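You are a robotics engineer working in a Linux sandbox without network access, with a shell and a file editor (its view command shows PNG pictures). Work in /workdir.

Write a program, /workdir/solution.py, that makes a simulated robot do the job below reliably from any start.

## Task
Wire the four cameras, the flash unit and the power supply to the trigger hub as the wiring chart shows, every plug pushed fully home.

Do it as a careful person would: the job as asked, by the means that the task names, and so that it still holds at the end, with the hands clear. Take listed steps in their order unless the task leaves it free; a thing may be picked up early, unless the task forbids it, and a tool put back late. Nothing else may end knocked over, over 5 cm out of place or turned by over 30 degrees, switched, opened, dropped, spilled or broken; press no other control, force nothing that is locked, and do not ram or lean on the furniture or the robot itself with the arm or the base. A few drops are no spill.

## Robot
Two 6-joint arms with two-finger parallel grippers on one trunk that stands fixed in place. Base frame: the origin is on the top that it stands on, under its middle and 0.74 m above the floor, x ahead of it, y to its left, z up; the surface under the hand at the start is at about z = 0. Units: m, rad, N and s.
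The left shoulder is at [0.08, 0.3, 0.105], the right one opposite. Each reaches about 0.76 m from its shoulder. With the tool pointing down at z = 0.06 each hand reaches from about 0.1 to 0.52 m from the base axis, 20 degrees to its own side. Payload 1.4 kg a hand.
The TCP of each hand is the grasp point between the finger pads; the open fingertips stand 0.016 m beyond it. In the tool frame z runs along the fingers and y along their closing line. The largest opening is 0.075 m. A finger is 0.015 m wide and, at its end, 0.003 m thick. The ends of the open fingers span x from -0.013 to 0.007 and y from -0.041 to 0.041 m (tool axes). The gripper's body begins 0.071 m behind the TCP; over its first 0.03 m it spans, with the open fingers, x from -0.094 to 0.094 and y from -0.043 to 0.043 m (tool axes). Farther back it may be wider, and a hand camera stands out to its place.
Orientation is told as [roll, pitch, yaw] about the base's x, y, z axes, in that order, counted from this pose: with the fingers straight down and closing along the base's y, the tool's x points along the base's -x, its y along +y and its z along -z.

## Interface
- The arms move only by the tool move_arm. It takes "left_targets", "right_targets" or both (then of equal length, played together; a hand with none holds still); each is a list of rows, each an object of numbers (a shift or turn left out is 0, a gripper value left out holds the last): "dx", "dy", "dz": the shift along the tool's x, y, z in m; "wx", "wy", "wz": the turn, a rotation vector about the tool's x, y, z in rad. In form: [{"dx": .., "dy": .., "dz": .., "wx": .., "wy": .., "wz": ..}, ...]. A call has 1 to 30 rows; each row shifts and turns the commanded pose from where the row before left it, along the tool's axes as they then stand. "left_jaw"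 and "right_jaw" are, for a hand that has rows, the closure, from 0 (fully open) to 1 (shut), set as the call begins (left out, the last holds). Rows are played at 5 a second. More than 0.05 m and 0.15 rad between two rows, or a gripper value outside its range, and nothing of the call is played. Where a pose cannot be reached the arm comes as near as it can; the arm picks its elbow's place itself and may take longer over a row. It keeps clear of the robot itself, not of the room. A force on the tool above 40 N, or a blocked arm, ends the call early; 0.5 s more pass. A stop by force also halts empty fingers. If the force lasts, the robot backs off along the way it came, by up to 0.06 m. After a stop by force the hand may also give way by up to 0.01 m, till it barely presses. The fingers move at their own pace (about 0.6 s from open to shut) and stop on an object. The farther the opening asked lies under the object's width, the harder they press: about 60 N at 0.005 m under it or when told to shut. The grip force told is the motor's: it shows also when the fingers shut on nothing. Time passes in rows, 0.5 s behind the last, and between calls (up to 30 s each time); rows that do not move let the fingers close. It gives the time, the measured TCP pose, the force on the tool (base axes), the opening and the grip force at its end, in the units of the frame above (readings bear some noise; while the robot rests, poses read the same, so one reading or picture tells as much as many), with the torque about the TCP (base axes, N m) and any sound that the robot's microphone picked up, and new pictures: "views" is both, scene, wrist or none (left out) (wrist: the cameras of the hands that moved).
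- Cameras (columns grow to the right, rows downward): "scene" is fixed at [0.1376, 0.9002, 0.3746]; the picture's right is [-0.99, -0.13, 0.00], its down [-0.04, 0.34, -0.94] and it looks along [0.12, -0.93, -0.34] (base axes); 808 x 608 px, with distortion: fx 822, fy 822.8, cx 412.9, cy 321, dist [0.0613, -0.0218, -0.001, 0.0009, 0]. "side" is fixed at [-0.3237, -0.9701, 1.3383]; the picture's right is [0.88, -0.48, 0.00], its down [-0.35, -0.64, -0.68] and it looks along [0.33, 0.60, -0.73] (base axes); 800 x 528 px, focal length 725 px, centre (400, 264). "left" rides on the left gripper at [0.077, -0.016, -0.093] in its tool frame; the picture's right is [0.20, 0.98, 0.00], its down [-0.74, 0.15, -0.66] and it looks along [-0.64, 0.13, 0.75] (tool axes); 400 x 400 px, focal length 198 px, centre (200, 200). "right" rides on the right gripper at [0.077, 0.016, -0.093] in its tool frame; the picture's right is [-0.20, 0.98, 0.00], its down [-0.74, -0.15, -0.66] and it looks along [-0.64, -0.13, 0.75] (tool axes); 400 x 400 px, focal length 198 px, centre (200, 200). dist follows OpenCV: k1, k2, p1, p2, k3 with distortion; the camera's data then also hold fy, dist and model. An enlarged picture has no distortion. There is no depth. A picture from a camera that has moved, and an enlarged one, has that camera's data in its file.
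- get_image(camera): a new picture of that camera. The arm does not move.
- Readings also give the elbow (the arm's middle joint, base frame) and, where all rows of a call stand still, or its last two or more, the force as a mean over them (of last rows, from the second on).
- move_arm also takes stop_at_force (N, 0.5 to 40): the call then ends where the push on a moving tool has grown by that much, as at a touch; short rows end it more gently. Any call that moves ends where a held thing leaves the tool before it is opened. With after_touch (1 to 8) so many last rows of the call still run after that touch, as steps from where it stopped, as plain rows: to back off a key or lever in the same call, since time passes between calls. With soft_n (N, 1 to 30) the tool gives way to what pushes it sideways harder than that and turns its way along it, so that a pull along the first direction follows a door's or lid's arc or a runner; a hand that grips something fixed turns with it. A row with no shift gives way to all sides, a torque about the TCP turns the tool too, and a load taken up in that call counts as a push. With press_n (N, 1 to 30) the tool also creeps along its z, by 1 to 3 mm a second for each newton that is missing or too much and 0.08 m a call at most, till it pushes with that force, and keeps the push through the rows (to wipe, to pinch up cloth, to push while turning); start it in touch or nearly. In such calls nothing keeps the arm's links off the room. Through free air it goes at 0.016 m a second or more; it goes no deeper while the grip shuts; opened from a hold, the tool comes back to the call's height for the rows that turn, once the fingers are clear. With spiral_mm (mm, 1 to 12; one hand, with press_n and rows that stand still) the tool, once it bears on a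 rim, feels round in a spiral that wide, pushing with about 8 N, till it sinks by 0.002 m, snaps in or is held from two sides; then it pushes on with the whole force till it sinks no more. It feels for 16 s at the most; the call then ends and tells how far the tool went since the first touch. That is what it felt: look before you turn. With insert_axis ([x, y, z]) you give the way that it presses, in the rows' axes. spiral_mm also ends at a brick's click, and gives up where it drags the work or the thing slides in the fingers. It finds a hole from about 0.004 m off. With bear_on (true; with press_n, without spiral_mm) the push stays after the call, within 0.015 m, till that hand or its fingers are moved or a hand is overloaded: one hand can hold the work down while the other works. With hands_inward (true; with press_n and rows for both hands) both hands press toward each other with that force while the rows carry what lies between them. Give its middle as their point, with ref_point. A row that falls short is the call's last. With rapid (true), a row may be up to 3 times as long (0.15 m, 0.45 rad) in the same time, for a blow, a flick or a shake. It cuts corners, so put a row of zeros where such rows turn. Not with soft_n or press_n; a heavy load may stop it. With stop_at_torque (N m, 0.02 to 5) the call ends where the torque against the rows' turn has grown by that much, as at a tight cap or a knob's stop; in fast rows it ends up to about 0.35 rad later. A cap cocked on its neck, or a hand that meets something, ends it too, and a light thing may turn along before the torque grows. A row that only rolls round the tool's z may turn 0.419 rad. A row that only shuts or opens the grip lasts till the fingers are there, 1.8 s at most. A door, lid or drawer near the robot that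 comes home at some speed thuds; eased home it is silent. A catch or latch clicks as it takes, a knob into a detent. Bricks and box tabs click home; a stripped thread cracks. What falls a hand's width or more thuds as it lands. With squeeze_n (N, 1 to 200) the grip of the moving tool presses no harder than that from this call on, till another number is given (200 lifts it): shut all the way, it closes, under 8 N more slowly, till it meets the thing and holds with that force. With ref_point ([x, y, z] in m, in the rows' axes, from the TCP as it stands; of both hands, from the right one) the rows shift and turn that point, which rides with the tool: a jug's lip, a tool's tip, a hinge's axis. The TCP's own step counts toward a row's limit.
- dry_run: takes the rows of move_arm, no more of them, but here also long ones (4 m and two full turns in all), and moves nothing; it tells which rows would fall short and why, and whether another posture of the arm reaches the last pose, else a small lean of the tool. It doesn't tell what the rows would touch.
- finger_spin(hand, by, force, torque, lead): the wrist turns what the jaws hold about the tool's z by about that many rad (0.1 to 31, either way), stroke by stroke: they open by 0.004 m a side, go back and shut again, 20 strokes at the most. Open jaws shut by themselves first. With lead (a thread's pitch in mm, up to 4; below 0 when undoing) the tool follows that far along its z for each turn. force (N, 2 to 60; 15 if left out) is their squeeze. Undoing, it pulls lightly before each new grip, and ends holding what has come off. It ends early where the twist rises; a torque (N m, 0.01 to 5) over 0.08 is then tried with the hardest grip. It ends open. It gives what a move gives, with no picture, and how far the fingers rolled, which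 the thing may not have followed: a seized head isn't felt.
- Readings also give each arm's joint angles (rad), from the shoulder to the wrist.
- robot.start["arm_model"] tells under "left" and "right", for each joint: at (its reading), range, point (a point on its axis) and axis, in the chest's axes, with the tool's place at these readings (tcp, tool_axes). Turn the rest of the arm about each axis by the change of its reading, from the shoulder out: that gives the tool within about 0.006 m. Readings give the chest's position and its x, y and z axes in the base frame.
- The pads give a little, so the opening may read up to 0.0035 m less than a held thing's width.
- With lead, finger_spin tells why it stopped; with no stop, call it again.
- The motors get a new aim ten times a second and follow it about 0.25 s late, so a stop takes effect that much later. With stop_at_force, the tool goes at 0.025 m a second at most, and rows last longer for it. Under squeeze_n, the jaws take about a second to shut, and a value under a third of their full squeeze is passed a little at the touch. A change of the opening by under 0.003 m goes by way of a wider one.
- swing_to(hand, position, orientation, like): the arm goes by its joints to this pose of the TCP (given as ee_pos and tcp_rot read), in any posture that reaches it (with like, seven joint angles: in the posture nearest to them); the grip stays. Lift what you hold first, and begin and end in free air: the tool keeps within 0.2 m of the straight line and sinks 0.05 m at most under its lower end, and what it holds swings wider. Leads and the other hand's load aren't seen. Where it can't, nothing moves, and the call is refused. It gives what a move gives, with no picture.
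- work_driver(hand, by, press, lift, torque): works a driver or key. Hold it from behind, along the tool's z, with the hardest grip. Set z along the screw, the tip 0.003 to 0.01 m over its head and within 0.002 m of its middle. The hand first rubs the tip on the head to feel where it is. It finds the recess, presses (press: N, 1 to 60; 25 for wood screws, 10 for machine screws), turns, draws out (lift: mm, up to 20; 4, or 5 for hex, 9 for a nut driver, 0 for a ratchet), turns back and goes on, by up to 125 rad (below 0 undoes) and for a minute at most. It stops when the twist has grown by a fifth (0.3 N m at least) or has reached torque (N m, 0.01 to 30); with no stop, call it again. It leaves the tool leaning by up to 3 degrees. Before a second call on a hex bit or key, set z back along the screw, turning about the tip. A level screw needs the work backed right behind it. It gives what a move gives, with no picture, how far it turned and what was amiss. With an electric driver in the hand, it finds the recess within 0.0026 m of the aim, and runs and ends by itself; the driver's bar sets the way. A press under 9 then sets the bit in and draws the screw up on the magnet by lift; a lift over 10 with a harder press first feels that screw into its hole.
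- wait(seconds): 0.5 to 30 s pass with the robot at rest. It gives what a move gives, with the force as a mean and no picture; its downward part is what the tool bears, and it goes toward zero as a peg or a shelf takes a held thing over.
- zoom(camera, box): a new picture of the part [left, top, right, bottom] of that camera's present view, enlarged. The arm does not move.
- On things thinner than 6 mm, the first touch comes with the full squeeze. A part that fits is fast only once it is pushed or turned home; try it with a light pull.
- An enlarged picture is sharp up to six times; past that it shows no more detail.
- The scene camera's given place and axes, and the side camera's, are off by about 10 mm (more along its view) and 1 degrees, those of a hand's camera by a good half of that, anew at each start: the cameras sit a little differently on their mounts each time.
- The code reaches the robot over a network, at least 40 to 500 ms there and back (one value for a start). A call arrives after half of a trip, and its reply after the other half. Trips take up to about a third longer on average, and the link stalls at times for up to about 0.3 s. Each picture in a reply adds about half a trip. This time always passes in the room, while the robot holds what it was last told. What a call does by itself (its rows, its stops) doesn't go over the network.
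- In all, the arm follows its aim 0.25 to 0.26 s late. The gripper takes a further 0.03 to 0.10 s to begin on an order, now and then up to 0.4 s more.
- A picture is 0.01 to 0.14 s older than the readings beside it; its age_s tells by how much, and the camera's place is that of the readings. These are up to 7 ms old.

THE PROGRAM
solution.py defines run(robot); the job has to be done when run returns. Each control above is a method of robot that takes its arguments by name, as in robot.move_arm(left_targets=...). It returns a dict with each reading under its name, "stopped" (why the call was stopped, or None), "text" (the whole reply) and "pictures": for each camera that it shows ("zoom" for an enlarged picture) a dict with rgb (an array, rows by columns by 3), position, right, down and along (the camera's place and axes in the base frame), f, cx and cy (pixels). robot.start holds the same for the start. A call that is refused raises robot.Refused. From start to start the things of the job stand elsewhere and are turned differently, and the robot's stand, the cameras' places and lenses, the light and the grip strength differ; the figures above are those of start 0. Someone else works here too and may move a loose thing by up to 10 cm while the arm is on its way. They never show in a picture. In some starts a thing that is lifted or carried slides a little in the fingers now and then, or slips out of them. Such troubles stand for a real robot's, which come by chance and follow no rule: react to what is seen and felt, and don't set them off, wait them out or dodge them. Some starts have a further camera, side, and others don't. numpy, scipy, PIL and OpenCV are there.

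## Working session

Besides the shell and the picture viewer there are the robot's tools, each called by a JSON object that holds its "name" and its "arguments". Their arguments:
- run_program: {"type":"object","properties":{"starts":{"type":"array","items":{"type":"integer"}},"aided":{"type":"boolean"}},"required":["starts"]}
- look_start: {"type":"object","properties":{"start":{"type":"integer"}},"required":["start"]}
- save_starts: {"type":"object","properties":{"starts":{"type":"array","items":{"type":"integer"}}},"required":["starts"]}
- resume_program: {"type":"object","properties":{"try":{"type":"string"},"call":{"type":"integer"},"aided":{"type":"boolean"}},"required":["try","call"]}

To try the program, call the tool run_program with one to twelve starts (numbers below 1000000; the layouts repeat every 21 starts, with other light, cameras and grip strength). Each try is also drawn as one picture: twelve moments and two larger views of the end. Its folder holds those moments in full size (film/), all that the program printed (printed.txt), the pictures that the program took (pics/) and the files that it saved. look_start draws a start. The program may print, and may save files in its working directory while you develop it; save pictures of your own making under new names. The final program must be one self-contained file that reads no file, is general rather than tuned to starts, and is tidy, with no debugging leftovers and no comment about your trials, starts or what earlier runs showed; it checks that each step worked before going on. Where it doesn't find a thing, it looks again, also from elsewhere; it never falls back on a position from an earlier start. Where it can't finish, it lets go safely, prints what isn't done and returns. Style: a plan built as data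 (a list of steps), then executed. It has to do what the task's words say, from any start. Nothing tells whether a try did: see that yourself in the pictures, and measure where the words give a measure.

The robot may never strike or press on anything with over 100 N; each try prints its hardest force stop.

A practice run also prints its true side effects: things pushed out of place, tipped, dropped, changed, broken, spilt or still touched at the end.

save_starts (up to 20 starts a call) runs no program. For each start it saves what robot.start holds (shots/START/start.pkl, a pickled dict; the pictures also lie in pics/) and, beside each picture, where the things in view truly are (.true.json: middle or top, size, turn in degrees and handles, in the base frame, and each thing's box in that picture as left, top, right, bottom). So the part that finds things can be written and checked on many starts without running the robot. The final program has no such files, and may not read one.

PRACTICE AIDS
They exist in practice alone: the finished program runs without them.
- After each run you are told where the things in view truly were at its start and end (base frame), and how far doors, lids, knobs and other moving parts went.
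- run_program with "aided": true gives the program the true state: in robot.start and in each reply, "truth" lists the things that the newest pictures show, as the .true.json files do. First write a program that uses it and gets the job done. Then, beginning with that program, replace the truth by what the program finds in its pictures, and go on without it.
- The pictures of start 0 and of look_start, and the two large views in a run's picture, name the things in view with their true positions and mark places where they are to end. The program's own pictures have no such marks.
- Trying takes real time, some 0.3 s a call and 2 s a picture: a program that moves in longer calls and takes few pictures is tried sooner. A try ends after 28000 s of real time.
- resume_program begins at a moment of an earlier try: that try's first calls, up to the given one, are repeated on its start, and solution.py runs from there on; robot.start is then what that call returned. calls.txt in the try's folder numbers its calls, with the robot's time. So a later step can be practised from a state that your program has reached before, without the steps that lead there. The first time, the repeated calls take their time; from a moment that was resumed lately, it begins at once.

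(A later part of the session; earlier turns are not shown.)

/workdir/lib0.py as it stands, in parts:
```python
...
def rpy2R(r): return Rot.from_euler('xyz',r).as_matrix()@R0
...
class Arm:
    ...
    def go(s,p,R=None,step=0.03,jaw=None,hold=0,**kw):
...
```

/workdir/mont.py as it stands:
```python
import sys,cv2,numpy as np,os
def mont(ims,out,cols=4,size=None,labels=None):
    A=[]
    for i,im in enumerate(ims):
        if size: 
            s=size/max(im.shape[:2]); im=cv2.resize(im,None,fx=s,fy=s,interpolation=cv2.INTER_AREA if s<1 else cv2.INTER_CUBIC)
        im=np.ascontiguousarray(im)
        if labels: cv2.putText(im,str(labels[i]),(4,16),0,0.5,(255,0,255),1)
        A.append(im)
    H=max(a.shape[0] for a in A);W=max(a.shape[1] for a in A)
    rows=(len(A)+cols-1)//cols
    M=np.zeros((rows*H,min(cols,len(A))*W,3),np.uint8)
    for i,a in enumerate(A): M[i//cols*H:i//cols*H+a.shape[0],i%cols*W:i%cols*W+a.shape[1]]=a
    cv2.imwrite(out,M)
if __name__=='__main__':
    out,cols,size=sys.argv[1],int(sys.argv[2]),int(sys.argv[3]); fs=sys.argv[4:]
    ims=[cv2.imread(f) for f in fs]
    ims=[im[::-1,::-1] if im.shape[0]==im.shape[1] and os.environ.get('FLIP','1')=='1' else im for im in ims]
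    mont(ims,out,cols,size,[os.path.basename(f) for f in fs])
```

{"name": "run_program", "arguments": {"starts": [0]}}

```text
start 0: the program ran to its end; ended at 68 s after 78 calls; force stops 0; side effects: none; picture: runs/005_start0/film.png
truly, at the start (base frame, m): power lead middle [0.245, 0.35, 0.003]; power plug middle [0.329, 0.421, 0.006], turned -68.0 degrees; power plug middle [0.355, 0.358, 0.006], turned -68.0 degrees; sync lead middle [0.253, -0.32, 0.003]; sync plug middle [0.356, -0.275, 0.006], turned -84.0 degrees; sync plug middle [0.362, -0.343, 0.006], turned -84.0 degrees; data lead middle [0.176, 0.259, 0.003]; data plug middle [0.284, 0.237, 0.006], turned -120.0 degrees; data plug middle [0.25, 0.178, 0.006], turned -120.0 degrees; data lead middle [0.216, 0.138, 0.003]; data plug middle [0.327, 0.121, 0.006], turned -122.0 degrees; data plug middle [0.291, 0.063, 0.006], turned -122.0 degrees; data lead middle [0.279, 0.052, 0.003]; data plug middle [0.387, 0.037, 0.006], turned -116.0 degrees; data plug middle [0.358, -0.024, 0.006], turned -116.0 degrees; data lead middle [0.256, -0.184, 0.003]
truly, at the end (base frame, m): power lead middle [0.245, 0.35, 0.003]; power plug middle [0.329, 0.421, 0.006], turned -68.0 degrees; power plug middle [0.355, 0.358, 0.006], turned -68.0 degrees; sync lead middle [0.253, -0.32, 0.003]; sync plug middle [0.356, -0.275, 0.006], turned -84.0 degrees; sync plug middle [0.362, -0.343, 0.006], turned -84.0 degrees; data lead middle [0.176, 0.259, 0.003]; data plug middle [0.284, 0.237, 0.006], turned -120.0 degrees; data plug middle [0.25, 0.178, 0.006], turned -120.0 degrees; data lead middle [0.216, 0.138, 0.003]; data plug middle [0.327, 0.121, 0.006], turned -122.0 degrees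; data plug middle [0.291, 0.063, 0.006], turned -122.0 degrees; data lead middle [0.279, 0.052, 0.003]; data plug middle [0.387, 0.037, 0.006], turned -116.0 degrees; data plug middle [0.358, -0.024, 0.006], turned -116.0 degrees; data lead middle [0.256, -0.184, 0.003]
 0.1  ] [ 0.   -0.45  0.  ] err [-3.7 -1.4  0.4] [-0.36 -0.   -0.06] F [-4.2  2.2 -2.5] w 0.075 None 43.6
left cmd [0.378 0.15  0.1  ] [ 0.   -0.45  0.  ] err [-3.2 -1.3  0.2] [-0.26 -0.    0.1 ] F [-4.   2.1 -1.9] w 0.075 None 44.4
left cmd [0.38 0.15 0.1 ] [ 0.   -0.45  0.  ] err [-3.4 -1.   0.2] [-0.21 -0.    0.13] F [-8.2  3.6 -3. ] w 0.075 None 45.1
left cmd [0.379 0.15  0.1  ] [ 0.   -0.45  0.  ] err [-2.3 -0.9  0.3] [-0.21 -0.    0.13] F [-4.1  1.9 -0.5] w 0.075 None 45.9
left cmd [0.378 0.15  0.1  ] [ 0.   -0.45  0.  ] err [-1.4 -0.9  0.3] [-0.21 -0.    0.13] F [-1.4  0.4 -1.1] w 0.075 None 46.7
left cmd [0.377 0.15  0.1  ] [ 0.   -0.45  0.  ] err [-0.4 -1.   0.3] [-0.21 -0.    0.13] F [-0.6 -0.5 -0.9] w 0.075 None 47.5
left cmd [0.376 0.15  0.1  ] [ 0.   -0.45  0.  ] err [ 0.4 -1.1  0.3] [-0.21 -0.    0.13] F [ 0.5 -1.3  0.3] w 0.075 None 48.2
left cmd [0.375 0.15  0.1  ] [ 0.   -0.45  0.  ] err [ 1.2 -1.5  0.2] [-0.21 -0.    0.01] F [ 1.2 -1.3  0.9] w 0.075 None 49.0
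left cmd [0.374 0.15  0.1  ] [ 0.   -0.45  0.  ] err [ 0.7 -1.2 -1.3] [-0.1   0.29 -0.05] F [-0.4  1.2 -1.7] w 0.075 None 49.8
left cmd [0.373 0.15  0.1  ] [ 0.   -0.45  0.  ] err [ 1.7 -1.2 -1.3] [-0.1   0.29 -0.05] F [ 3.  -1.   0.3] w 0.075 None 50.6
left cmd [0.372 0.15  0.1  ] [ 0.   -0.45  0.  ] err [ 2.2 -1.4 -1.7] [-0.1   0.29 -0.16] F [ 4.5 -2.1  1.9] w 0.075 None 51.3
left cmd [0.371 0.15  0.1  ] [ 0.   -0.45  0.  ] err [ 2.9 -1.  -1.7] [ 0.    0.29 -0.11] F [ 3.9 -2.9  0.4] w 0.075 None 52.1
left cmd [0.37 0.15 0.1 ] [ 0.   -0.45  0.  ] err [ 2.3 -0.5 -1.8] [ 0.    0.4  -0.11] F [ 3.4 -2.1  0.7] w 0.075 None 52.9
left cmd [0.368 0.15  0.1  ] [ 0.   -0.45  0.  ] err [ 3.5 -0.5 -1.9] [ 0.    0.4  -0.11] F [ 3.8 -0.8  0.5] w 0.075 None 53.6
left cmd [0.366 0.15  0.1  ] [ 0.   -0.45  0.  ] err [ 3.2 -0.1 -2.1] [-0.1   0.4  -0.16] F [ 4.6 -0.9  1.7] w 0.075 None 54.4
left cmd [0.367 0.15  0.1  ] [ 0.   -0.45  0.  ] err [ 2.2 -0.1 -2.2] [-0.1   0.46 -0.16] F [ 4.4 -2.   1.1] w 0.075 None 55.2
left cmd [0.368 0.15  0.1  ] [ 0.   -0.45  0.  ] err [ 1.2 -0.1 -2.2] [ 0.    0.46 -0.11] F [ 2.6 -0.8  1.3] w 0.075 None 56.0
left cmd [0.369 0.15  0.1  ] [ 0.   -0.45  0.  ] err [ 0.2 -0.1 -2.2] [ 0.    0.46 -0.11] F [ 1.3  0.8 -1. ] w 0.075 None 56.7
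left cmd [0.37 0.15 0.1 ] [ 0.   -0.45  0.  ] err [-0.6  0.  -2.2] [ 0.    0.46 -0.11] F [ 0.4  0.3 -1.5] w 0.075 None 57.5
wait [-0.6 -0.1 -2. ] [ 0.7  0.1 -0.8]
wait [-0.5 -0.1 -1.9] [-0.2  0.5 -0.7]
wait [-0.5 -0.2 -1.7] [ 1.   0.4 -0.3]
```

```bash
cd /workdir; python - <<'E'
import pickle,glob,numpy as np
d=sorted(glob.glob('runs/*'))[-1]; print(d)
from lib0 import *
p0=np.array([0.37,0.15,0.10])
for ax,dd,o in pickle.load(open(d+'/log.pkl','rb')):
    print(ax,dd,np.round((np.array(o['left_ee_pos'])-p0)*1000,1),o['left_tcp_rot'],np.delete(o['left_joint angles'],2),o['left_wrist_force'])
E
```

```text
runs/005_start0
2 1 [ 0.4 -0.2 -4.5] [-0.002, -0.433, -0.001] [0.49  0.077 1.873 0.805 1.768 0.45 ] [3.6, -0.3, 0.0]
2 2 [ 0.4 -0.2 -4.4] [-0.002, -0.433, -0.001] [0.49  0.077 1.873 0.805 1.768 0.45 ] [2.0, 0.0, -1.0]
2 3 [ 0.2 -0.1 -4.4] [-0.002, -0.433, -0.001] [0.49  0.077 1.873 0.806 1.768 0.45 ] [2.6, -0.9, -1.3]
2 4 [-0.2  0.2 -3.5] [-0.002, -0.433, -0.001] [0.49  0.073 1.873 0.808 1.768 0.45 ] [0.8, 0.3, -2.1]
2 5 [-0.2 -0.1 -2.6] [-0.002, -0.433, -0.001] [0.49  0.073 1.869 0.812 1.768 0.45 ] [-0.1, 1.3, -3.3]
2 6 [-0.8  0.4 -2. ] [-0.002, -0.433, -0.001] [0.49  0.072 1.869 0.813 1.768 0.45 ] [0.7, 0.8, -2.3]
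2 8 [-0.1  0.1  1. ] [-0.002, -0.435, 0.0] [0.49  0.072 1.857 0.824 1.768 0.45 ] [1.3, 0.4, -2.6]
2 10 [-1.2  0.3  2. ] [0.0, -0.431, -0.002] [0.49  0.07  1.854 0.833 1.768 0.45 ] [1.5, 1.2, -2.6]
2 9 [-1.1  0.2  2. ] [0.0, -0.431, -0.002] [0.492 0.07  1.854 0.833 1.768 0.452] [0.8, 0.8, -1.8]
2 8 [-1.1  0.2  2.1] [0.0, -0.431, -0.002] [0.492 0.07  1.854 0.833 1.768 0.452] [1.7, 0.1, -0.5]
2 7 [-1.1  0.1  2.1] [0.0, -0.431, -0.002] [0.492 0.07  1.854 0.833 1.768 0.452] [2.1, -0.2, 0.1]
2 6 [-1.1  0.1  2.1] [0.0, -0.431, -0.002] [0.492 0.07  1.854 0.833 1.768 0.452] [2.8, 0.3, -0.1]
2 5 [-1.1  0.   2. ] [-0.002, -0.431, -0.002] [0.492 0.07  1.854 0.831 1.768 0.452] [2.9, 0.4, 1.3]
2 4 [-1.1  0.   2.1] [-0.002, -0.431, -0.002] [0.492 0.07  1.854 0.831 1.768 0.452] [2.4, -0.5, 1.1]
2 3 [-0.4 -0.6  1.6] [-0.003, -0.435, -0.002] [0.492 0.07  1.857 0.826 1.768 0.452] [3.9, -1.0, 1.5]
2 2 [-0.1 -0.7  1.7] [-0.003, -0.436, 0.0] [0.492 0.07  1.857 0.824 1.768 0.452] [3.4, -0.9, 1.2]
2 1 [ 0.1 -0.6  1.1] [-0.004, -0.438, 0.0] [0.492 0.07  1.859 0.82  1.768 0.452] [2.8, -1.4, 0.9]
2 0 [ 0.1 -0.5  0. ] [-0.005, -0.438, 0.0] [0.492 0.07  1.864 0.813 1.768 0.452] [5.7, -2.9, 2.4]
2 -2 [ 0.3 -0.8 -0.6] [-0.005, -0.44, 0.002] [0.492 0.07  1.868 0.808 1.768 0.452] [2.1, -0.6, 0.4]
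2 -4 [-0.7 -0.2 -3.9] [-0.004, -0.436, 0.0] [0.492 0.07  1.878 0.803 1.768 0.452] [3.0, -0.6, 1.1]
2 -3 [-0.7 -0.2 -3.9] [-0.004, -0.436, 0.0] [0.492 0.07  1.878 0.803 1.768 0.452] [2.6, -1.7, 0.6]
2 -2 [-0.8 -0.2 -3.8] [-0.004, -0.436, 0.0] [0.492 0.07  1.878 0.803 1.768 0.452] [2.4, -0.8, 0.5]
2 -1 [-0.8 -0.2 -3.8] [-0.004, -0.436, 0.0] [0.492 0.07  1.878 0.803 1.768 0.452] [1.7, -0.5, -0.3]
2 0 [-0.9 -0.5 -3.7] [-0.004, -0.436, 0.0] [0.494 0.07  1.878 0.803 1.77  0.454] [-0.8, 0.9, -2.1]
1 1 [-0.8 -0.4 -3.7] [-0.004, -0.436, 0.0] [0.492 0.07  1.878 0.803 1.77  0.454] [0.8, 0.7, -1.2]
1 2 [-0.7 -0.1 -3.6] [-0.004, -0.436, 0.002] [0.492 0.068 1.878 0.803 1.77  0.454] [1.3, -1.0, 0.2]
1 3 [-0.6  0.2 -3.4] [-0.003, -0.438, 0.002] [0.492 0.068 1.878 0.803 1.77  0.454] [4.8, -2.1, 0.0]
1 4 [-0.3  1.1 -3.4] [-0.004, -0.436, 0.003] [0.489 0.068 1.878 0.803 1.77  0.452] [2.1, -2.3, 0.0]
1 5 [-0.2  1.6 -3.2] [-0.004, -0.438, 0.004] [0.487 0.068 1.878 0.803 1.77  0.452] [2.6, -1.8, -0.3]
1 6 [ 0.4  2.5 -2.7] [-0.004, -0.44, 0.004] [0.485 0.066 1.878 0.803 1.768 0.449] [2.9, -2.6, 0.3]
1 8 [ 0.7  5.  -1.8] [-0.002, -0.44, 0.005] [0.478 0.061 1.881 0.803 1.768 0.442] [6.6, -5.0, 1.2]
1 10 [ 1.   6.4 -1.5] [-0.002, -0.443, 0.005] [0.475 0.058 1.881 0.803 1.768 0.44 ] [3.1, -2.5, 1.7]
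1 9 [ 1.   6.5 -1.5] [-0.002, -0.443, 0.005] [0.475 0.058 1.883 0.803 1.768 0.44 ] [3.2, -3.1, 1.0]
1 8 [ 0.6  6.1 -1.7] [-0.002, -0.442, 0.005] [0.475 0.058 1.883 0.803 1.768 0.44 ] [3.2, -2.2, 0.7]
1 7 [ 0.6  6.1 -1.8] [-0.002, -0.442, 0.005] [0.475 0.058 1.883 0.803 1.768 0.44 ] [3.1, -2.2, 0.9]
1 6 [ 0.6  5.7 -1.6] [-0.002, -0.442, 0.003] [0.476 0.058 1.883 0.803 1.768 0.44 ] [2.1, -1.6, 0.6]
1 5 [ 0.2  5.4 -1.5] [-0.002, -0.441, 0.002] [0.478 0.058 1.883 0.803 1.77  0.44 ] [1.3, 0.1, -0.9]
1 4 [ 0.1  5.1 -1.5] [-0.002, -0.443, 0.0] [0.48  0.058 1.883 0.803 1.77  0.44 ] [0.6, -0.7, 0.1]
1 3 [-0.4  3.8 -1.5] [-0.002, -0.443, 0.0] [0.483 0.058 1.883 0.803 1.77  0.442] [-0.3, 0.7, -1.7]
1 2 [-0.4  3.8 -1.5] [-0.002, -0.443, 0.0] [0.483 0.058 1.883 0.803 1.77  0.442] [1.2, 0.6, -1.1]
1 1 [-1.1  1.8 -1.4] [-0.003, -0.444, -0.002] [0.489 0.058 1.883 0.803 1.77  0.447] [-1.8, 1.3, -1.2]
1 0 [-1.2  1.3 -1.5] [-0.003, -0.444, -0.002] [0.49  0.058 1.883 0.803 1.77  0.449] [-0.6, 2.6, -1.0]
1 -2 [-1.8 -0.7 -1.1] [-0.005, -0.444, -0.002] [0.496 0.059 1.881 0.803 1.772 0.454] [-4.7, 4.1, -2.5]
1 -4 [-1.3 -2.8 -0.1] [-0.007, -0.448, 0.0] [0.503 0.059 1.876 0.803 1.773 0.457] [-2.4, 2.5, -2.1]
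1 -3 [-1.3 -2.9 -0.1] [-0.007, -0.448, 0.0] [0.503 0.059 1.876 0.803 1.773 0.457] [-1.6, 2.6, -1.1]
1 -2 [-1.  -2.4 -0.1] [-0.007, -0.448, 0.0] [0.501 0.059 1.876 0.803 1.773 0.457] [0.1, 1.0, -0.4]
1 -1 [-0.8 -1.9  0. ] [-0.007, -0.448, 0.002] [0.499 0.059 1.876 0.803 1.773 0.457] [-0.4, 0.0, -0.2]
1 0 [-0.6 -1.6  0. ] [-0.007, -0.448, 0.002] [0.497 0.059 1.876 0.803 1.773 0.457] [1.8, -0.7, 1.5]
0 1 [-0.6 -1.5  0. ] [-0.007, -0.448, 0.002] [0.497 0.059 1.876 0.803 1.773 0.457] [-2.6, -0.2, -0.5]
0 2 [-0.4 -1.1  0.1] [-0.007, -0.449, 0.003] [0.496 0.061 1.876 0.803 1.773 0.457] [-3.4, 1.1, -1.0]
0 3 [-0.3 -1.  -0.1] [-0.007, -0.447, 0.002] [0.496 0.061 1.876 0.803 1.773 0.456] [-4.7, 1.9, -1.8]
0 4 [-0.3 -0.9  0. ] [-0.007, -0.449, 0.002] [0.496 0.061 1.876 0.803 1.773 0.456] [-3.8, 1.1, -1.6]
0 5 [ 0.9 -1.7 -0.5] [-0.005, -0.447, 0.001] [0.496 0.066 1.871 0.803 1.773 0.456] [-5.0, 1.5, -1.8]
0 6 [ 2.3 -1.4  0.4] [-0.007, -0.45, 0.002] [0.494 0.068 1.866 0.803 1.773 0.454] [-4.2, 2.2, -2.5]
0 8 [ 4.8 -1.3  0.2] [-0.005, -0.45, 0.004] [0.49  0.079 1.857 0.803 1.773 0.45 ] [-4.0, 2.1, -1.9]
0 10 [ 6.6 -1.   0.2] [-0.004, -0.45, 0.004] [0.487 0.084 1.85  0.803 1.773 0.449] [-8.2, 3.6, -3.0]
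0 9 [ 6.7 -0.9  0.3] [-0.004, -0.45, 0.004] [0.487 0.084 1.85  0.803 1.773 0.449] [-4.1, 1.9, -0.5]
0 8 [ 6.6 -0.9  0.3] [-0.004, -0.45, 0.004] [0.487 0.082 1.852 0.803 1.773 0.449] [-1.4, 0.4, -1.1]
0 7 [ 6.6 -1.   0.3] [-0.004, -0.45, 0.004] [0.487 0.082 1.852 0.803 1.773 0.449] [-0.6, -0.5, -0.9]
0 6 [ 6.4 -1.1  0.3] [-0.004, -0.45, 0.004] [0.489 0.082 1.852 0.803 1.773 0.449] [0.5, -1.3, 0.3]
0 5 [ 6.2 -1.5  0.2] [-0.004, -0.45, 0.002] [0.489 0.082 1.852 0.803 1.773 0.449] [1.2, -1.3, 0.9]
0 4 [ 4.7 -1.2 -1.3] [-0.002, -0.445, 0.0] [0.49  0.082 1.857 0.803 1.773 0.449] [-0.4, 1.2, -1.7]
0 3 [ 4.7 -1.2 -1.3] [-0.002, -0.445, 0.0] [0.49  0.082 1.857 0.803 1.773 0.449] [3.0, -1.0, 0.3]
0 2 [ 4.2 -1.4 -1.7] [-0.002, -0.445, -0.002] [0.492 0.082 1.859 0.803 1.773 0.449] [4.5, -2.1, 1.9]
0 1 [ 3.9 -1.  -1.7] [0.0, -0.445, -0.002] [0.49  0.08  1.861 0.803 1.773 0.449] [3.9, -2.9, 0.4]
0 0 [ 2.3 -0.5 -1.8] [0.0, -0.443, -0.002] [0.492 0.075 1.868 0.803 1.773 0.449] [3.4, -2.1, 0.7]
0 -2 [ 1.5 -0.5 -1.9] [0.0, -0.443, -0.002] [0.492 0.072 1.871 0.803 1.773 0.45 ] [3.8, -0.8, 0.5]
0 -4 [-0.8 -0.1 -2.1] [-0.002, -0.443, -0.002] [0.494 0.065 1.88  0.803 1.773 0.452] [4.6, -0.9, 1.7]
0 -3 [-0.8 -0.1 -2.2] [-0.002, -0.442, -0.002] [0.496 0.065 1.88  0.803 1.773 0.452] [4.4, -2.0, 1.1]
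0 -2 [-0.8 -0.1 -2.2] [0.0, -0.442, -0.002] [0.496 0.065 1.878 0.803 1.773 0.452] [2.6, -0.8, 1.3]
0 -1 [-0.8 -0.1 -2.2] [0.0, -0.442, -0.002] [0.496 0.065 1.878 0.803 1.773 0.452] [1.3, 0.8, -1.0]
0 0 [-0.6  0.  -2.2] [0.0, -0.442, -0.002] [0.494 0.065 1.878 0.803 1.773 0.452] [0.4, 0.3, -1.5]
```

```bash
cd /workdir; cat > e3.py <<'E'
def run(robot):
    log=[('start',robot.start)]
    rng=np.random.default_rng(1)
    for h,sg in (('left',1),('right',-1)):
        A=Arm(robot,h)
        A.go([0.33,0.3*sg,0.17],rpy2R([0,0,0]))
        P=[]
        for y in (0.36,0.27,0.18,0.09,0.0):
            P.append(([0.25,y*sg,0.10],[0,-0.3,rng.uniform(-.4,.4)]))
            P.append(([0.33,y*sg,0.16],[0,0.1,rng.uniform(-.6,.6)]))
            P.append(([0.28,y*sg,0.26],[0,0.25,rng.uniform(-.3,.3)]))
            P.append(([0.28,y*sg,0.13],[rng.uniform(-.2,.2),-0.15,rng.uniform(-.9,.9)]))
            P.append(([0.37,y*sg,0.08],[0,-0.45,0]))
        for p,r in P:
            o=A.go(p,rpy2R(r),views='wrist',hold=1); log.append((h,A.cp.copy(),A.cR.copy(),o))
            if p[2]==0.08:
                log.append(('zoom',h,robot.zoom(camera=h,box=[120,90,280,250])))
        A.go([0.3,0.33*sg,0.2],rpy2R([0,0,0]))
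    pickle.dump(log,open('log.pkl','wb'))
E
cat lib0.py e3.py > solution.py
```

```text
(no output)
```

{"name": "run_program", "arguments": {"starts": [0,1,2], "aided": true}}

```text
start 0: the program ran to its end; ended at 81 s after 64 calls; force stops 11, the hardest at 52 N; side effects: none; picture: runs/006_start0/film.png
truly, at the start (base frame, m): power lead middle [0.245, 0.35, 0.003]; power plug middle [0.329, 0.421, 0.006], turned -68.0 degrees; power plug middle [0.355, 0.358, 0.006], turned -68.0 degrees; sync lead middle [0.253, -0.32, 0.003]; sync plug middle [0.356, -0.275, 0.006], turned -84.0 degrees; sync plug middle [0.362, -0.343, 0.006], turned -84.0 degrees; data lead middle [0.176, 0.259, 0.003]; data plug middle [0.284, 0.237, 0.006], turned -120.0 degrees; data plug middle [0.25, 0.178, 0.006], turned -120.0 degrees; data lead middle [0.216, 0.138, 0.003]; data plug middle [0.327, 0.121, 0.006], turned -122.0 degrees; data plug middle [0.291, 0.063, 0.006], turned -122.0 degrees; data lead middle [0.279, 0.052, 0.003]; data plug middle [0.387, 0.037, 0.006], turned -116.0 degrees; data plug middle [0.358, -0.024, 0.006], turned -116.0 degrees; data lead middle [0.256, -0.184, 0.003]
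truly, at the end (base frame, m): power lead middle [0.244, 0.343, 0.003]; power plug middle [0.329, 0.421, 0.006], turned -68.0 degrees; power plug middle [0.357, 0.326, 0.006], turned -77.0 degrees; sync lead middle [0.253, -0.321, 0.003]; sync plug middle [0.356, -0.276, 0.006], turned -83.0 degrees; sync plug middle [0.362, -0.343, 0.006], turned -84.0 degrees; data lead middle [0.176, 0.258, 0.003]; data plug middle [0.284, 0.237, 0.006], turned -120.0 degrees; data plug middle [0.25, 0.178, 0.006], turned -120.0 degrees; data lead middle [0.216, 0.138, 0.003]; data plug middle [0.327, 0.121, 0.006], turned -122.0 degrees; data plug middle [0.291, 0.063, 0.006], turned -122.0 degrees; data lead middle [0.279, 0.052, 0.003]; data plug middle [0.387, 0.037, 0.006], turned -116.0 degrees; data plug middle [0.358, -0.024, 0.006], turned -116.0 degrees; data lead middle [0.256, -0.184, 0.003]
8 -101.2] [-17.37  -4.95  13.99] F [-0.3 -0.4  1. ] w 0.0748 stopped in row 9 (right hand): the force on the tool passed its limit at 40 N (the readings are from after the stop); the commanded pose is now the measured one 62.6
right cmd [ 0.37 -0.18  0.08] [ 0.   -0.45  0.  ] err [-116.3 -159.   -48.1] [-16.72   7.38  -7.91] F [0.7 0.9 3. ] w 0.0749 stopped in row 6 (right hand): the force on the tool passed its limit at 46 N (the readings are from after the stop); the commanded pose is now the measured one 64.3
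right cmd [ 0.25 -0.09  0.1 ] [ 0.    -0.3    0.113] err [   3.9 -247.4  -68.2] [-17.06  -2.27 -13.16] F [ 2.3 -2.9  5. ] w 0.0748 None 65.2
right cmd [ 0.33 -0.09  0.16] [-0.     0.1    0.423] err [   1.3 -245.2  -67.4] [-16.89  -3.66 -14.08] F [-3.5 -0.3 -1.9] w 0.075 None 67.0
right cmd [ 0.28 -0.09  0.26] [0.    0.25  0.056] err [  23.  -224.8 -125.3] [-16.87  -5.    -3.65] F [ 0.4 -0.6 -2.4] w 0.075 None 68.2
right cmd [ 0.28 -0.09  0.13] [-0.096 -0.15   0.612] err [  32.7 -253.1  -99.2] [-15.3   -5.33  -3.76] F [ 0.6  5.9 14. ] w 0.075 None 70.2
right cmd [ 0.37 -0.09  0.08] [ 0.   -0.45  0.  ] err [ -73.1 -257.6  -50.8] [-20.49  17.82  20.38] F [-1.6  0.3  3.4] w 0.075 stopped in row 4 (right hand): the force on the tool passed its limit at 52 N (the readings are from after the stop); the commanded pose is now the measured one 71.5
right cmd [ 0.25 -0.    0.1 ] [ 0.    -0.3    0.008] err [  -7.5 -319.2  -62.6] [-19.98  10.13  19.66] F [ 2.7 -0.8  1.2] w 0.075 None 73.0
right cmd [ 0.33 -0.    0.16] [-0.     0.1    0.013] err [ -13.8 -275.5  -85. ] [-20.1   10.54  19.4 ] F [-3.2 -1.4  0. ] w 0.075 None 74.6
right cmd [ 0.28 -0.    0.26] [0.    0.25  0.152] err [  30.1 -268.6 -162. ] [-19.1    3.16  14.85] F [-3.9 -2.8 -1.2] w 0.075 None 75.6
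right cmd [ 0.28 -0.    0.13] [-0.141 -0.15   0.575] err [  26.5 -292.2 -103. ] [-20.62  12.18   3.43] F [-3.2 -1.6 -1. ] w 0.075 stopped in row 6 (right hand): the force on the tool passed its limit at 40 N (the readings are from after the stop); the commanded pose is now the measured one 77.2
right cmd [ 0.37 -0.    0.08] [ 0.   -0.45  0.  ] err [ -79.9 -300.2  -51.4] [-21.01  35.04  20.68] F [0.3 0.8 1.9] w 0.075 stopped in row 6 (right hand): the force on the tool passed its limit at 49 N (the readings are from after the stop); the commanded pose is now the measured one 79.0
right cmd [ 0.3  -0.33  0.2 ] [0. 0. 0.] err [ 64.9 -93.7 -74.4] [-19.35  17.64  20.89] F [-10.6   0.8  -3. ] w 0.075 None 81.0

start 1: the program ran to its end; ended at 85 s after 64 calls; force stops 11, the hardest at 57 N; side effects: none; picture: runs/006_start1/film.png
truly, at the start (base frame, m): power lead middle [0.277, 0.259, 0.004]; power plug middle [0.384, 0.283, 0.006], turned -95.0 degrees; power plug middle [0.377, 0.216, 0.006], turned -95.0 degrees; sync lead middle [0.196, -0.233, 0.003]; sync plug middle [0.307, -0.251, 0.006], turned -117.0 degrees; sync plug middle [0.276, -0.312, 0.006], turned -117.0 degrees; data lead middle [0.211, 0.23, 0.003]; data plug middle [0.319, 0.252, 0.006], turned -97.0 degrees; data plug middle [0.311, 0.185, 0.006], turned -97.0 degrees; data lead middle [0.285, 0.14, 0.003]; data plug middle [0.399, 0.138, 0.006], turned -116.0 degrees; data plug middle [0.369, 0.077, 0.006], turned -116.0 degrees; data lead middle [0.224, -0.013, 0.005]; data plug middle [0.334, 0.017, 0.006], turned -94.0 degrees; data plug middle [0.322, -0.049, 0.006], turned -91.0 degrees; data lead middle [0.198, -0.104, 0.004]
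truly, at the end (base frame, m): power lead middle [0.269, 0.244, 0.004]; power plug middle [0.355, 0.209, 0.006], turned -133.0 degrees; power plug middle [0.364, 0.188, 0.006], turned -108.0 degrees; sync lead middle [0.188, -0.227, 0.003]; sync plug middle [0.307, -0.251, 0.006], turned -117.0 degrees; sync plug middle [0.255, -0.307, 0.006], turned -117.0 degrees; data lead middle [0.21, 0.229, 0.003]; data plug middle [0.309, 0.231, 0.006], turned -113.0 degrees; data plug middle [0.311, 0.185, 0.006], turned -97.0 degrees; data lead middle [0.285, 0.14, 0.003]; data plug middle [0.399, 0.138, 0.006], turned -116.0 degrees; data plug middle [0.369, 0.077, 0.006], turned -116.0 degrees; data lead middle [0.237, -0.003, 0.004]; data plug middle [0.334, 0.017, 0.006], turned -97.0 degrees; data plug middle [0.347, -0.044, 0.006], turned -100.0 degrees; data lead middle [0.215, -0.089, 0.004]
28 -0.18  0.26] [0.    0.25  0.017] err [  24.7  -77.2 -164.5] [ -9.82   5.19 -21.5 ] F [-8.3  0.1 -2.2] w 0.075 None 62.6
right cmd [ 0.28 -0.18  0.13] [-0.016 -0.15  -0.788] err [  -3.3  -73.3 -109.3] [ -1.45  10.08 -17.73] F [-0.5 -1.5  2.9] w 0.075 stopped in row 9 (right hand): the force on the tool passed its limit at 42 N (the readings are from after the stop); the commanded pose is now the measured one 65.1
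right cmd [ 0.37 -0.18  0.08] [ 0.   -0.45  0.  ] err [-77.6 -82.6 -61.8] [  1.59  23.38 -28.14] F [1.6 0.8 2.1] w 0.075 stopped in row 7 (right hand): the force on the tool passed its limit at 43 N (the readings are from after the stop); the commanded pose is now the measured one 67.1
right cmd [ 0.25 -0.09  0.1 ] [ 0.    -0.3    0.113] err [  5.2 -44.1 -34.8] [  0.71  20.48 -28.84] F [-0.2 -2.3 -2. ] w 0.075 None 69.2
right cmd [ 0.33 -0.09  0.16] [-0.     0.1    0.423] err [ -6.3 -78.4 -71. ] [  0.1   16.56 -31.92] F [-5.8 -0.6 -0.9] w 0.075 None 70.8
right cmd [ 0.28 -0.09  0.26] [0.    0.25  0.056] err [  43.7  -78.3 -170.8] [  2.72   7.48 -11.26] F [2.1 1.1 1.3] w 0.075 None 71.6
right cmd [ 0.28 -0.09  0.13] [-0.096 -0.15   0.612] err [  36.2  -69.5 -113.7] [  7.19   7.27 -13.41] F [ 3.8 -8.7 37.7] w 0.0746 None 73.7
right cmd [ 0.37 -0.09  0.08] [ 0.   -0.45  0.  ] err [-60.8 -72.5 -57.1] [ 1.39 22.46 21.13] F [ 1.5 -1.4  3.8] w 0.0749 stopped in row 2 (right hand): the force on the tool passed its limit at 51 N (the readings are from after the stop); the commanded pose is now the measured one 74.5
right cmd [ 0.25 -0.    0.1 ] [ 0.    -0.3    0.008] err [ -61.4 -120.1  -22. ] [-0.31 20.71 21.21] F [ 2.  -0.2 -1.7] w 0.0749 None 76.7
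right cmd [ 0.33 -0.    0.16] [-0.     0.1    0.013] err [-78.6 -95.1 -56.4] [ 1.55 13.32 21.06] F [-7.6 -4.8 -3.6] w 0.0749 None 77.9
right cmd [ 0.28 -0.    0.26] [0.    0.25  0.152] err [ -28.4  -94.8 -156. ] [ 2.9   4.93 12.89] F [-4.8 -3.5 -1.3] w 0.0749 None 78.7
right cmd [ 0.28 -0.    0.13] [-0.141 -0.15   0.575] err [ -39.6  -92.  -110.8] [ 2.07 13.14  5.05] F [3.9 3.1 6.3] w 0.0749 None 80.3
right cmd [ 0.37 -0.    0.08] [ 0.   -0.45  0.  ] err [-125.4  -92.8  -59.6] [-1.79 27.36 15.41] F [-1.  -0.9  1.5] w 0.0749 stopped in row 6 (right hand): the force on the tool passed its limit at 50 N (the readings are from after the stop); the commanded pose is now the measured one 82.0
right cmd [ 0.3  -0.33  0.2 ] [0. 0. 0.] err [ 15.4  -1.4 -91.8] [-0.6  17.17 16.21] F [-5.   0.5 -0.7] w 0.0749 None 84.8

start 2: the program ran to its end; ended at 101 s after 64 calls; force stops 16, the hardest at 61 N; side effects: none; picture: runs/006_start2/film.png
truly, at the start (base frame, m): power lead middle [0.273, 0.405, 0.003]; power plug middle [0.382, 0.396, 0.006], turned -113.0 degrees; power plug middle [0.355, 0.334, 0.006], turned -113.0 degrees; sync lead middle [0.305, -0.397, 0.003]; sync plug middle [0.366, -0.304, 0.006], turned -51.0 degrees; sync plug middle [0.409, -0.357, 0.006], turned -51.0 degrees; data lead middle [0.231, 0.227, 0.003]; data plug middle [0.328, 0.278, 0.006], turned -80.0 degrees; data plug middle [0.34, 0.211, 0.006], turned -80.0 degrees; data lead middle [0.266, 0.056, 0.003]; data plug middle [0.347, 0.131, 0.006], turned -65.0 degrees; data plug middle [0.375, 0.069, 0.006], turned -65.0 degrees; data lead middle [0.241, -0.06, 0.003]; data plug middle [0.331, 0.001, 0.006], turned -74.0 degrees; data plug middle [0.35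, -0.064, 0.006], turned -74.0 degrees; data lead middle [0.213, -0.195, 0.003]
truly, at the end (base frame, m): power lead middle [0.273, 0.404, 0.003]; power plug middle [0.382, 0.396, 0.006], turned -113.0 degrees; power plug middle [0.355, 0.328, 0.006], turned -115.0 degrees; sync lead middle [0.292, -0.339, 0.003]; sync plug middle [0.378, -0.272, 0.006], turned -79.0 degrees; sync plug middle [0.413, -0.357, 0.006], turned -78.0 degrees; data lead middle [0.231, 0.226, 0.003]; data plug middle [0.327, 0.277, 0.006], turned -81.0 degrees; data plug middle [0.34, 0.211, 0.006], turned -80.0 degrees; data lead middle [0.266, 0.056, 0.003]; data plug middle [0.347, 0.131, 0.006], turned -65.0 degrees; data plug middle [0.375, 0.069, 0.006], turned -65.0 degrees; data lead middle [0.241, -0.06, 0.003]; data plug middle [0.331, 0.001, 0.006], turned -74.0 degrees; data plug middle [0.35, -0.064, 0.006], turned -74.0 degrees; data lead middle [0.205, -0.198, 0.003]
right cmd [ 0.33 -0.18  0.16] [ 0.     0.1   -0.552] err [-12.1 -43.7 -67.6] [-2.63  3.89 10.31] F [-7.8 -0.1 -1.4] w 0.0747 None 75.7
right cmd [ 0.28 -0.18  0.26] [0.    0.25  0.017] err [  24.3  -47.  -133.2] [ -4.12  -2.03 -11.87] F [-6.  -2.8 -3.9] w 0.0747 None 77.0
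right cmd [ 0.28 -0.18  0.13] [-0.016 -0.15  -0.788] err [  20.8  -45.2 -105.1] [-0.78 -0.68 -9.58] F [-2.6 -1.9 22.6] w 0.0743 None 79.5
right cmd [ 0.37 -0.18  0.08] [ 0.   -0.45  0.  ] err [-71.3 -51.1 -51.6] [  3.02  16.4  -37.49] F [-1.9 -0.6  2.9] w 0.0753 stopped in row 4 (right hand): the force on the tool passed its limit at 43 N (the readings are from after the stop); the commanded pose is now the measured one 81.2
right cmd [ 0.25 -0.09  0.1 ] [ 0.    -0.3    0.113] err [ 29.7  -4.3 -31.9] [  3.46  12.8  -38.  ] F [-2.5 -1.7 -0.8] w 0.0754 None 83.6
right cmd [ 0.33 -0.09  0.16] [-0.     0.1    0.423] err [ 18.2 -55.5 -52.9] [  2.96  11.82 -38.82] F [-8.5 -1.8 -2.8] w 0.0754 None 85.4
right cmd [ 0.28 -0.09  0.26] [0.    0.25  0.056] err [  68.6  -55.8 -152.3] [  4.62   2.45 -18.34] F [-1.9  0.5 -0.4] w 0.0754 None 86.4
right cmd [ 0.28 -0.09  0.13] [-0.096 -0.15   0.612] err [  71.6  -57.8 -112.9] [  3.96   0.39 -19.43] F [ 1.6 -7.1 22. ] w 0.0742 None 88.6
right cmd [ 0.37 -0.09  0.08] [ 0.   -0.45  0.  ] err [-33.  -65.3 -62.8] [-1.16 19.7   9.02] F [ 0.  -0.3  1.6] w 0.0752 stopped in row 4 (right hand): the force on the tool passed its limit at 47 N (the readings are from after the stop); the commanded pose is now the measured one 90.0
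right cmd [ 0.25 -0.    0.1 ] [ 0.    -0.3    0.008] err [-18.1 -79.2 -38.3] [-1.85 17.11  7.91] F [ 1.5  0.8 -2.5] w 0.0752 None 92.5
right cmd [ 0.33 -0.    0.16] [-0.     0.1    0.013] err [-34.6 -68.  -66.8] [-0.24  9.47  7.45] F [-9.8 -5.6 -3.5] w 0.0752 None 93.9
right cmd [ 0.28 -0.    0.26] [0.    0.25  0.152] err [  16.1  -67.8 -167.1] [ 0.35  1.04 -0.52] F [-2.1 -0.5 -0.9] w 0.0752 None 94.8
right cmd [ 0.28 -0.    0.13] [-0.141 -0.15   0.575] err [  13.5  -65.3 -116.2] [3.69 2.1  0.23] F [-0.3 -6.1 30.7] w 0.0741 None 97.0
right cmd [ 0.37 -0.    0.08] [ 0.   -0.45  0.  ] err [-83.4 -71.3 -60.2] [-7.42 17.85 30.2 ] F [ 0.4 -1.6  2.3] w 0.0749 stopped in row 3 (right hand): the force on the tool passed its limit at 49 N (the readings are from after the stop); the commanded pose is now the measured one 98.2
right cmd [ 0.3  -0.33  0.2 ] [0. 0. 0.] err [ 88.2  55.8 -77.2] [-5.37  7.69 29.57] F [-10.9  -2.   -4.5] w 0.0749 None 101.3
```

```bash
cd /workdir; ls runs; python - <<'E'
import pickle,glob,numpy as np
from mont import mont
log=pickle.load(open('runs/006_start0/log.pkl','rb'))
print(log[1][3]['truth'])
print(log[6][2]['truth'])
ims=[e[3]['pictures'][e[0]]['rgb'][::-1,::-1,::-1] for e in log if e[0] in('left',)]
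mont(ims[:15],'v/a.png',5,380)
E
```

```text
002_start3
003_start0
004_start0
005_start0
006_start0
006_start1
006_start2
[{'name': 'power lead', 'centre': [0.245, 0.35, 0.003], 'corners': [[0.187, 0.364, 0.002], [0.203, 0.301, 0.002], [0.335, 0.35, 0.006], [0.309, 0.413, 0.006]], 'top_z': 0.006}, {'name': 'power plug', 'centre': [0.329, 0.421, 0.006], 'size': [0.012, 0.012, 0.046], 'yaw': -68.0, 'tilt': 90, 'foot_top_z': [0.0, 0.012]}, {'name': 'power plug', 'centre': [0.355, 0.358, 0.006], 'size': [0.012, 0.012, 0.046], 'yaw': -68.0, 'tilt': 90, 'foot_top_z': [0.0, 0.012]}, {'name': 'sync lead', 'centre': [0.253, -0.32, 0.003], 'corners': [[0.198, -0.294, 0.002], [0.199, -0.355, 0.002], [0.339, -0.345, 0.006], [0.332, -0.278, 0.006]], 'top_z': 0.006}, {'name': 'sync plug', 'centre': [0.356, -0.275, 0.006], 'size': [0.012, 0.012, 0.051], 'yaw': -84.0, 'tilt': 90, 'foot_top_z': [0.0, 0.012]}, {'name': 'sync plug', 'centre': [0.362, -0.343, 0.006], 'size': [0.012, 0.012, 0.051], 'yaw': -84.0, 'tilt': 90, 'foot_top_z': [0.0, 0.012]}, {'name': 'data lead', 'centre': [0.176, 0.259, 0.003], 'corners': [[0.113, 0.262, 0.002], [0.232, 0.188, 0.006], [0.266, 0.247, 0.006], [0.147, 0.312, 0.002]], 'top_z': 0.006}, {'name': 'data plug', 'centre': [0.284, 0.237, 0.006], 'size': [0.017, 0.011, 0.046], 'yaw': -120.0, 'tilt': 90, 'foot_top_z': [0.0, 0.011]}, {'name': 'data plug', 'centre': [0.25, 0.178, 0.006], 'size': [0.017, 0.011, 0.046], 'yaw': -120.0, 'tilt': 90, 'foot_top_z': [0.0, 0.011]}, {'name': 'data lead', 'centre': [0.216, 0.138, 0.003], 'corners': [[0.15, 0.137, 0.002], [0.273, 0.074, 0.006], [0.309, 0.132, 0.006], [0.184, 0.187, 0.002]], 'top_z': 0.006}, {'name': 'data plug', 'centre': [0.327, 0.121, 0.006], 'size': [0.017, 0.011, 0.046], 'yaw': -122.0, 'tilt': 90, 'foot_top_z':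 [0.0, 0.011]}, {'name': 'data plug', 'centre': [0.291, 0.063, 0.006], 'size': [0.017, 0.011, 0.046], 'yaw': -122.0, 'tilt': 90, 'foot_top_z': [0.0, 0.011]}, {'name': 'data lead', 'centre': [0.279, 0.052, 0.003], 'corners': [[0.215, 0.05, 0.002], [0.339, -0.015, 0.006], [0.368, 0.046, 0.006], [0.25, 0.104, 0.002]], 'top_z': 0.006}, {'name': 'data plug', 'centre': [0.387, 0.037, 0.006], 'size': [0.017, 0.011, 0.046], 'yaw': -116.0, 'tilt': 90, 'foot_top_z': [0.0, 0.011]}, {'name': 'data plug', 'centre': [0.358, -0.024, 0.006], 'size': [0.017, 0.011, 0.046], 'yaw': -116.0, 'tilt': 90, 'foot_top_z': [0.0, 0.011]}, {'name': 'data lead', 'centre': [0.256, -0.184, 0.003], 'corners': [[0.197, -0.168, 0.002], [0.209, -0.227, 0.002], [0.345, -0.195, 0.006], [0.327, -0.13, 0.006]], 'top_z': 0.006}]
[{'name': 'power lead', 'centre': [0.245, 0.35, 0.003], 'corners': [[0.187, 0.364, 0.002], [0.203, 0.301, 0.002], [0.335, 0.35, 0.006], [0.309, 0.413, 0.006]], 'top_z': 0.006}, {'name': 'power plug', 'centre': [0.329, 0.421, 0.006], 'size': [0.012, 0.012, 0.046], 'yaw': -68.0, 'tilt': 90, 'foot_top_z': [0.0, 0.012]}, {'name': 'power plug', 'centre': [0.355, 0.358, 0.006], 'size': [0.012, 0.012, 0.046], 'yaw': -68.0, 'tilt': 90, 'foot_top_z': [0.0, 0.012]}, {'name': 'sync lead', 'centre': [0.253, -0.32, 0.003], 'corners': [[0.198, -0.294, 0.002], [0.199, -0.355, 0.002], [0.339, -0.345, 0.006], [0.332, -0.278, 0.006]], 'top_z': 0.006}, {'name': 'sync plug', 'centre': [0.356, -0.275, 0.006], 'size': [0.012, 0.012, 0.051], 'yaw': -84.0, 'tilt': 90, 'foot_top_z': [0.0, 0.012]}, {'name': 'sync plug', 'centre': [0.362, -0.343, 0.006], 'size': [0.012, 0.012, 0.051], 'yaw': -84.0, 'tilt': 90, 'foot_top_z': [0.0, 0.012]}, {'name': 'data lead', 'centre': [0.176, 0.259, 0.003], 'corners': [[0.113,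 0.262, 0.002], [0.232, 0.188, 0.006], [0.266, 0.247, 0.006], [0.147, 0.312, 0.002]], 'top_z': 0.006}, {'name': 'data plug', 'centre': [0.284, 0.237, 0.006], 'size': [0.017, 0.011, 0.046], 'yaw': -120.0, 'tilt': 90, 'foot_top_z': [0.0, 0.011]}, {'name': 'data plug', 'centre': [0.25, 0.178, 0.006], 'size': [0.017, 0.011, 0.046], 'yaw': -120.0, 'tilt': 90, 'foot_top_z': [0.0, 0.011]}, {'name': 'data lead', 'centre': [0.216, 0.138, 0.003], 'corners': [[0.15, 0.137, 0.002], [0.273, 0.074, 0.006], [0.309, 0.132, 0.006], [0.184, 0.187, 0.002]], 'top_z': 0.006}, {'name': 'data plug', 'centre': [0.327, 0.121, 0.006], 'size': [0.017, 0.011, 0.046], 'yaw': -122.0, 'tilt': 90, 'foot_top_z': [0.0, 0.011]}, {'name': 'data plug', 'centre': [0.291, 0.063, 0.006], 'size': [0.017, 0.011, 0.046], 'yaw': -122.0, 'tilt': 90, 'foot_top_z': [0.0, 0.011]}, {'name': 'data lead', 'centre': [0.279, 0.052, 0.003], 'corners': [[0.215, 0.05, 0.002], [0.339, -0.015, 0.006], [0.368, 0.046, 0.006], [0.25, 0.104, 0.002]], 'top_z': 0.006}, {'name': 'data plug', 'centre': [0.387, 0.037, 0.006], 'size': [0.017, 0.011, 0.046], 'yaw': -116.0, 'tilt': 90, 'foot_top_z': [0.0, 0.011]}, {'name': 'data plug', 'centre': [0.358, -0.024, 0.006], 'size': [0.017, 0.011, 0.046], 'yaw': -116.0, 'tilt': 90, 'foot_top_z': [0.0, 0.011]}, {'name': 'data lead', 'centre': [0.256, -0.184, 0.003], 'corners': [[0.197, -0.168, 0.002], [0.209, -0.227, 0.002], [0.345, -0.195, 0.006], [0.327, -0.13, 0.006]], 'top_z': 0.006}]
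```

```bash
cd /workdir; for i in 0 1 2; do head -5 runs/006_start$i/printed.txt | cut -c1-260; echo; done; grep -m4 right runs/006_start0/printed.txt | cut -c1-260; head -4 runs/006_start0/calls.txt
```

```text
left cmd [0.33 0.3  0.17] [0. 0. 0.] err [ 5.2 -3.3 -3.9] [-0.4  -0.    0.11] F [5.3 0.  0.3] w 0.075 None 1.2
left cmd [0.25 0.36 0.1 ] [ 0.    -0.3    0.009] err [0.5 0.8 0.1] [0.38 0.52 0.49] F [ 3.7 -0.4  1.5] w 0.075 None 3.0
left cmd [0.33 0.36 0.16] [0.    0.1   0.541] err [-5.2 -0.1 -2.8] [ 0.23 -1.52 -1.24] F [-6.6 -0.1 -4.3] w 0.075 None 4.9
left cmd [0.28 0.36 0.26] [ 0.     0.25  -0.214] err [ 4.510e+01  1.000e-01 -1.029e+02] [  1.   -10.45  41.72] F [-2.8 -0.5 -1.3] w 0.075 None 5.7
left cmd [0.28 0.36 0.13] [ 0.179 -0.15  -0.339] err [  63.     8.9 -104.2] [ 0.78 -9.06 41.17] F [7.3 2.8 0.2] w 0.075 None 7.5

left cmd [0.33 0.3  0.17] [0. 0. 0.] err [ 5.7 -3.5 -2.4] [-0.4  -0.4   0.29] F [ 5.4 -0.3  2.7] w 0.0749 None 1.3
left cmd [0.25 0.36 0.1 ] [ 0.    -0.3    0.009] err [-1.2 -0.1  0. ] [0.16 0.46 0.2 ] F [0.3 0.5 0.1] w 0.0749 None 3.0
left cmd [0.33 0.36 0.16] [0.    0.1   0.541] err [-4.5 -0.2 -4. ] [-0.12 -1.73 -1.32] F [-6.5 -0.3 -4.2] w 0.0749 None 4.9
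left cmd [0.28 0.36 0.26] [ 0.     0.25  -0.214] err [  45.8   -0.3 -104.1] [  0.65 -10.51  41.66] F [-2.  -0.2 -2.5] w 0.0749 None 5.7
left cmd [0.28 0.36 0.13] [ 0.179 -0.15  -0.339] err [  63.2    9.8 -102.6] [ 0.88 -8.77 40.97] F [3.3 0.7 0. ] w 0.0749 None 7.5

left cmd [0.33 0.3  0.17] [0. 0. 0.] err [ 3.2 -1.8 -1. ] [-0.4  -0.23  0.4 ] F [ 8.  -1.1  3.9] w 0.0751 None 1.3
left cmd [0.25 0.36 0.1 ] [ 0.    -0.3    0.009] err [-1.6 -0.2  1.2] [0.49 0.69 0.41] F [ 3.1 -1.   1.9] w 0.0751 None 3.2
left cmd [0.33 0.36 0.16] [0.    0.1   0.541] err [-4.4 -0.7 -4.2] [ 0.33 -1.47 -1.31] F [-1.5 -0.9 -2. ] w 0.0751 None 5.2
left cmd [0.28 0.36 0.26] [ 0.     0.25  -0.214] err [  46.    -1.5 -104.1] [  1.   -10.21  41.49] F [-3.9 -1.3 -3.6] w 0.0751 None 6.2
left cmd [0.28 0.36 0.13] [ 0.179 -0.15  -0.339] err [ 60.3   9.1 -93.6] [ 0.62 -9.53 41.07] F [-2.6  0.1  5.9] w 0.0748 None 8.2

right cmd [ 0.33 -0.3   0.17] [0. 0. 0.] err [ 2.8  2.  -1.8] [ 0.52 -0.17 -0.23] F [4.4 1.7 0.9] w 0.0749 None 41.0
right cmd [ 0.25 -0.36  0.1 ] [-0.   -0.3   0.18] err [0.4 0.5 0.7] [-0.52  0.72 -0.45] F [ 2.5 -0.2  2.2] w 0.0749 None 42.8
right cmd [ 0.33 -0.36  0.16] [0.    0.1   0.049] err [-3.9  0.6 -3.8] [ 0.4  -2.1   0.64] F [-7.8  0.8 -4.7] w 0.0749 None 44.2
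right cmd [ 0.28 -0.36  0.26] [ 0.     0.25  -0.134] err [  46.2    0.8 -103.7] [ -0.05 -10.85  11.08] F [-3.9  0.4 -2. ] w 0.0749 None 45.0
1 1.2 s move_arm
2 3.0 s move_arm
3 4.9 s move_arm
4 5.7 s move_arm
```

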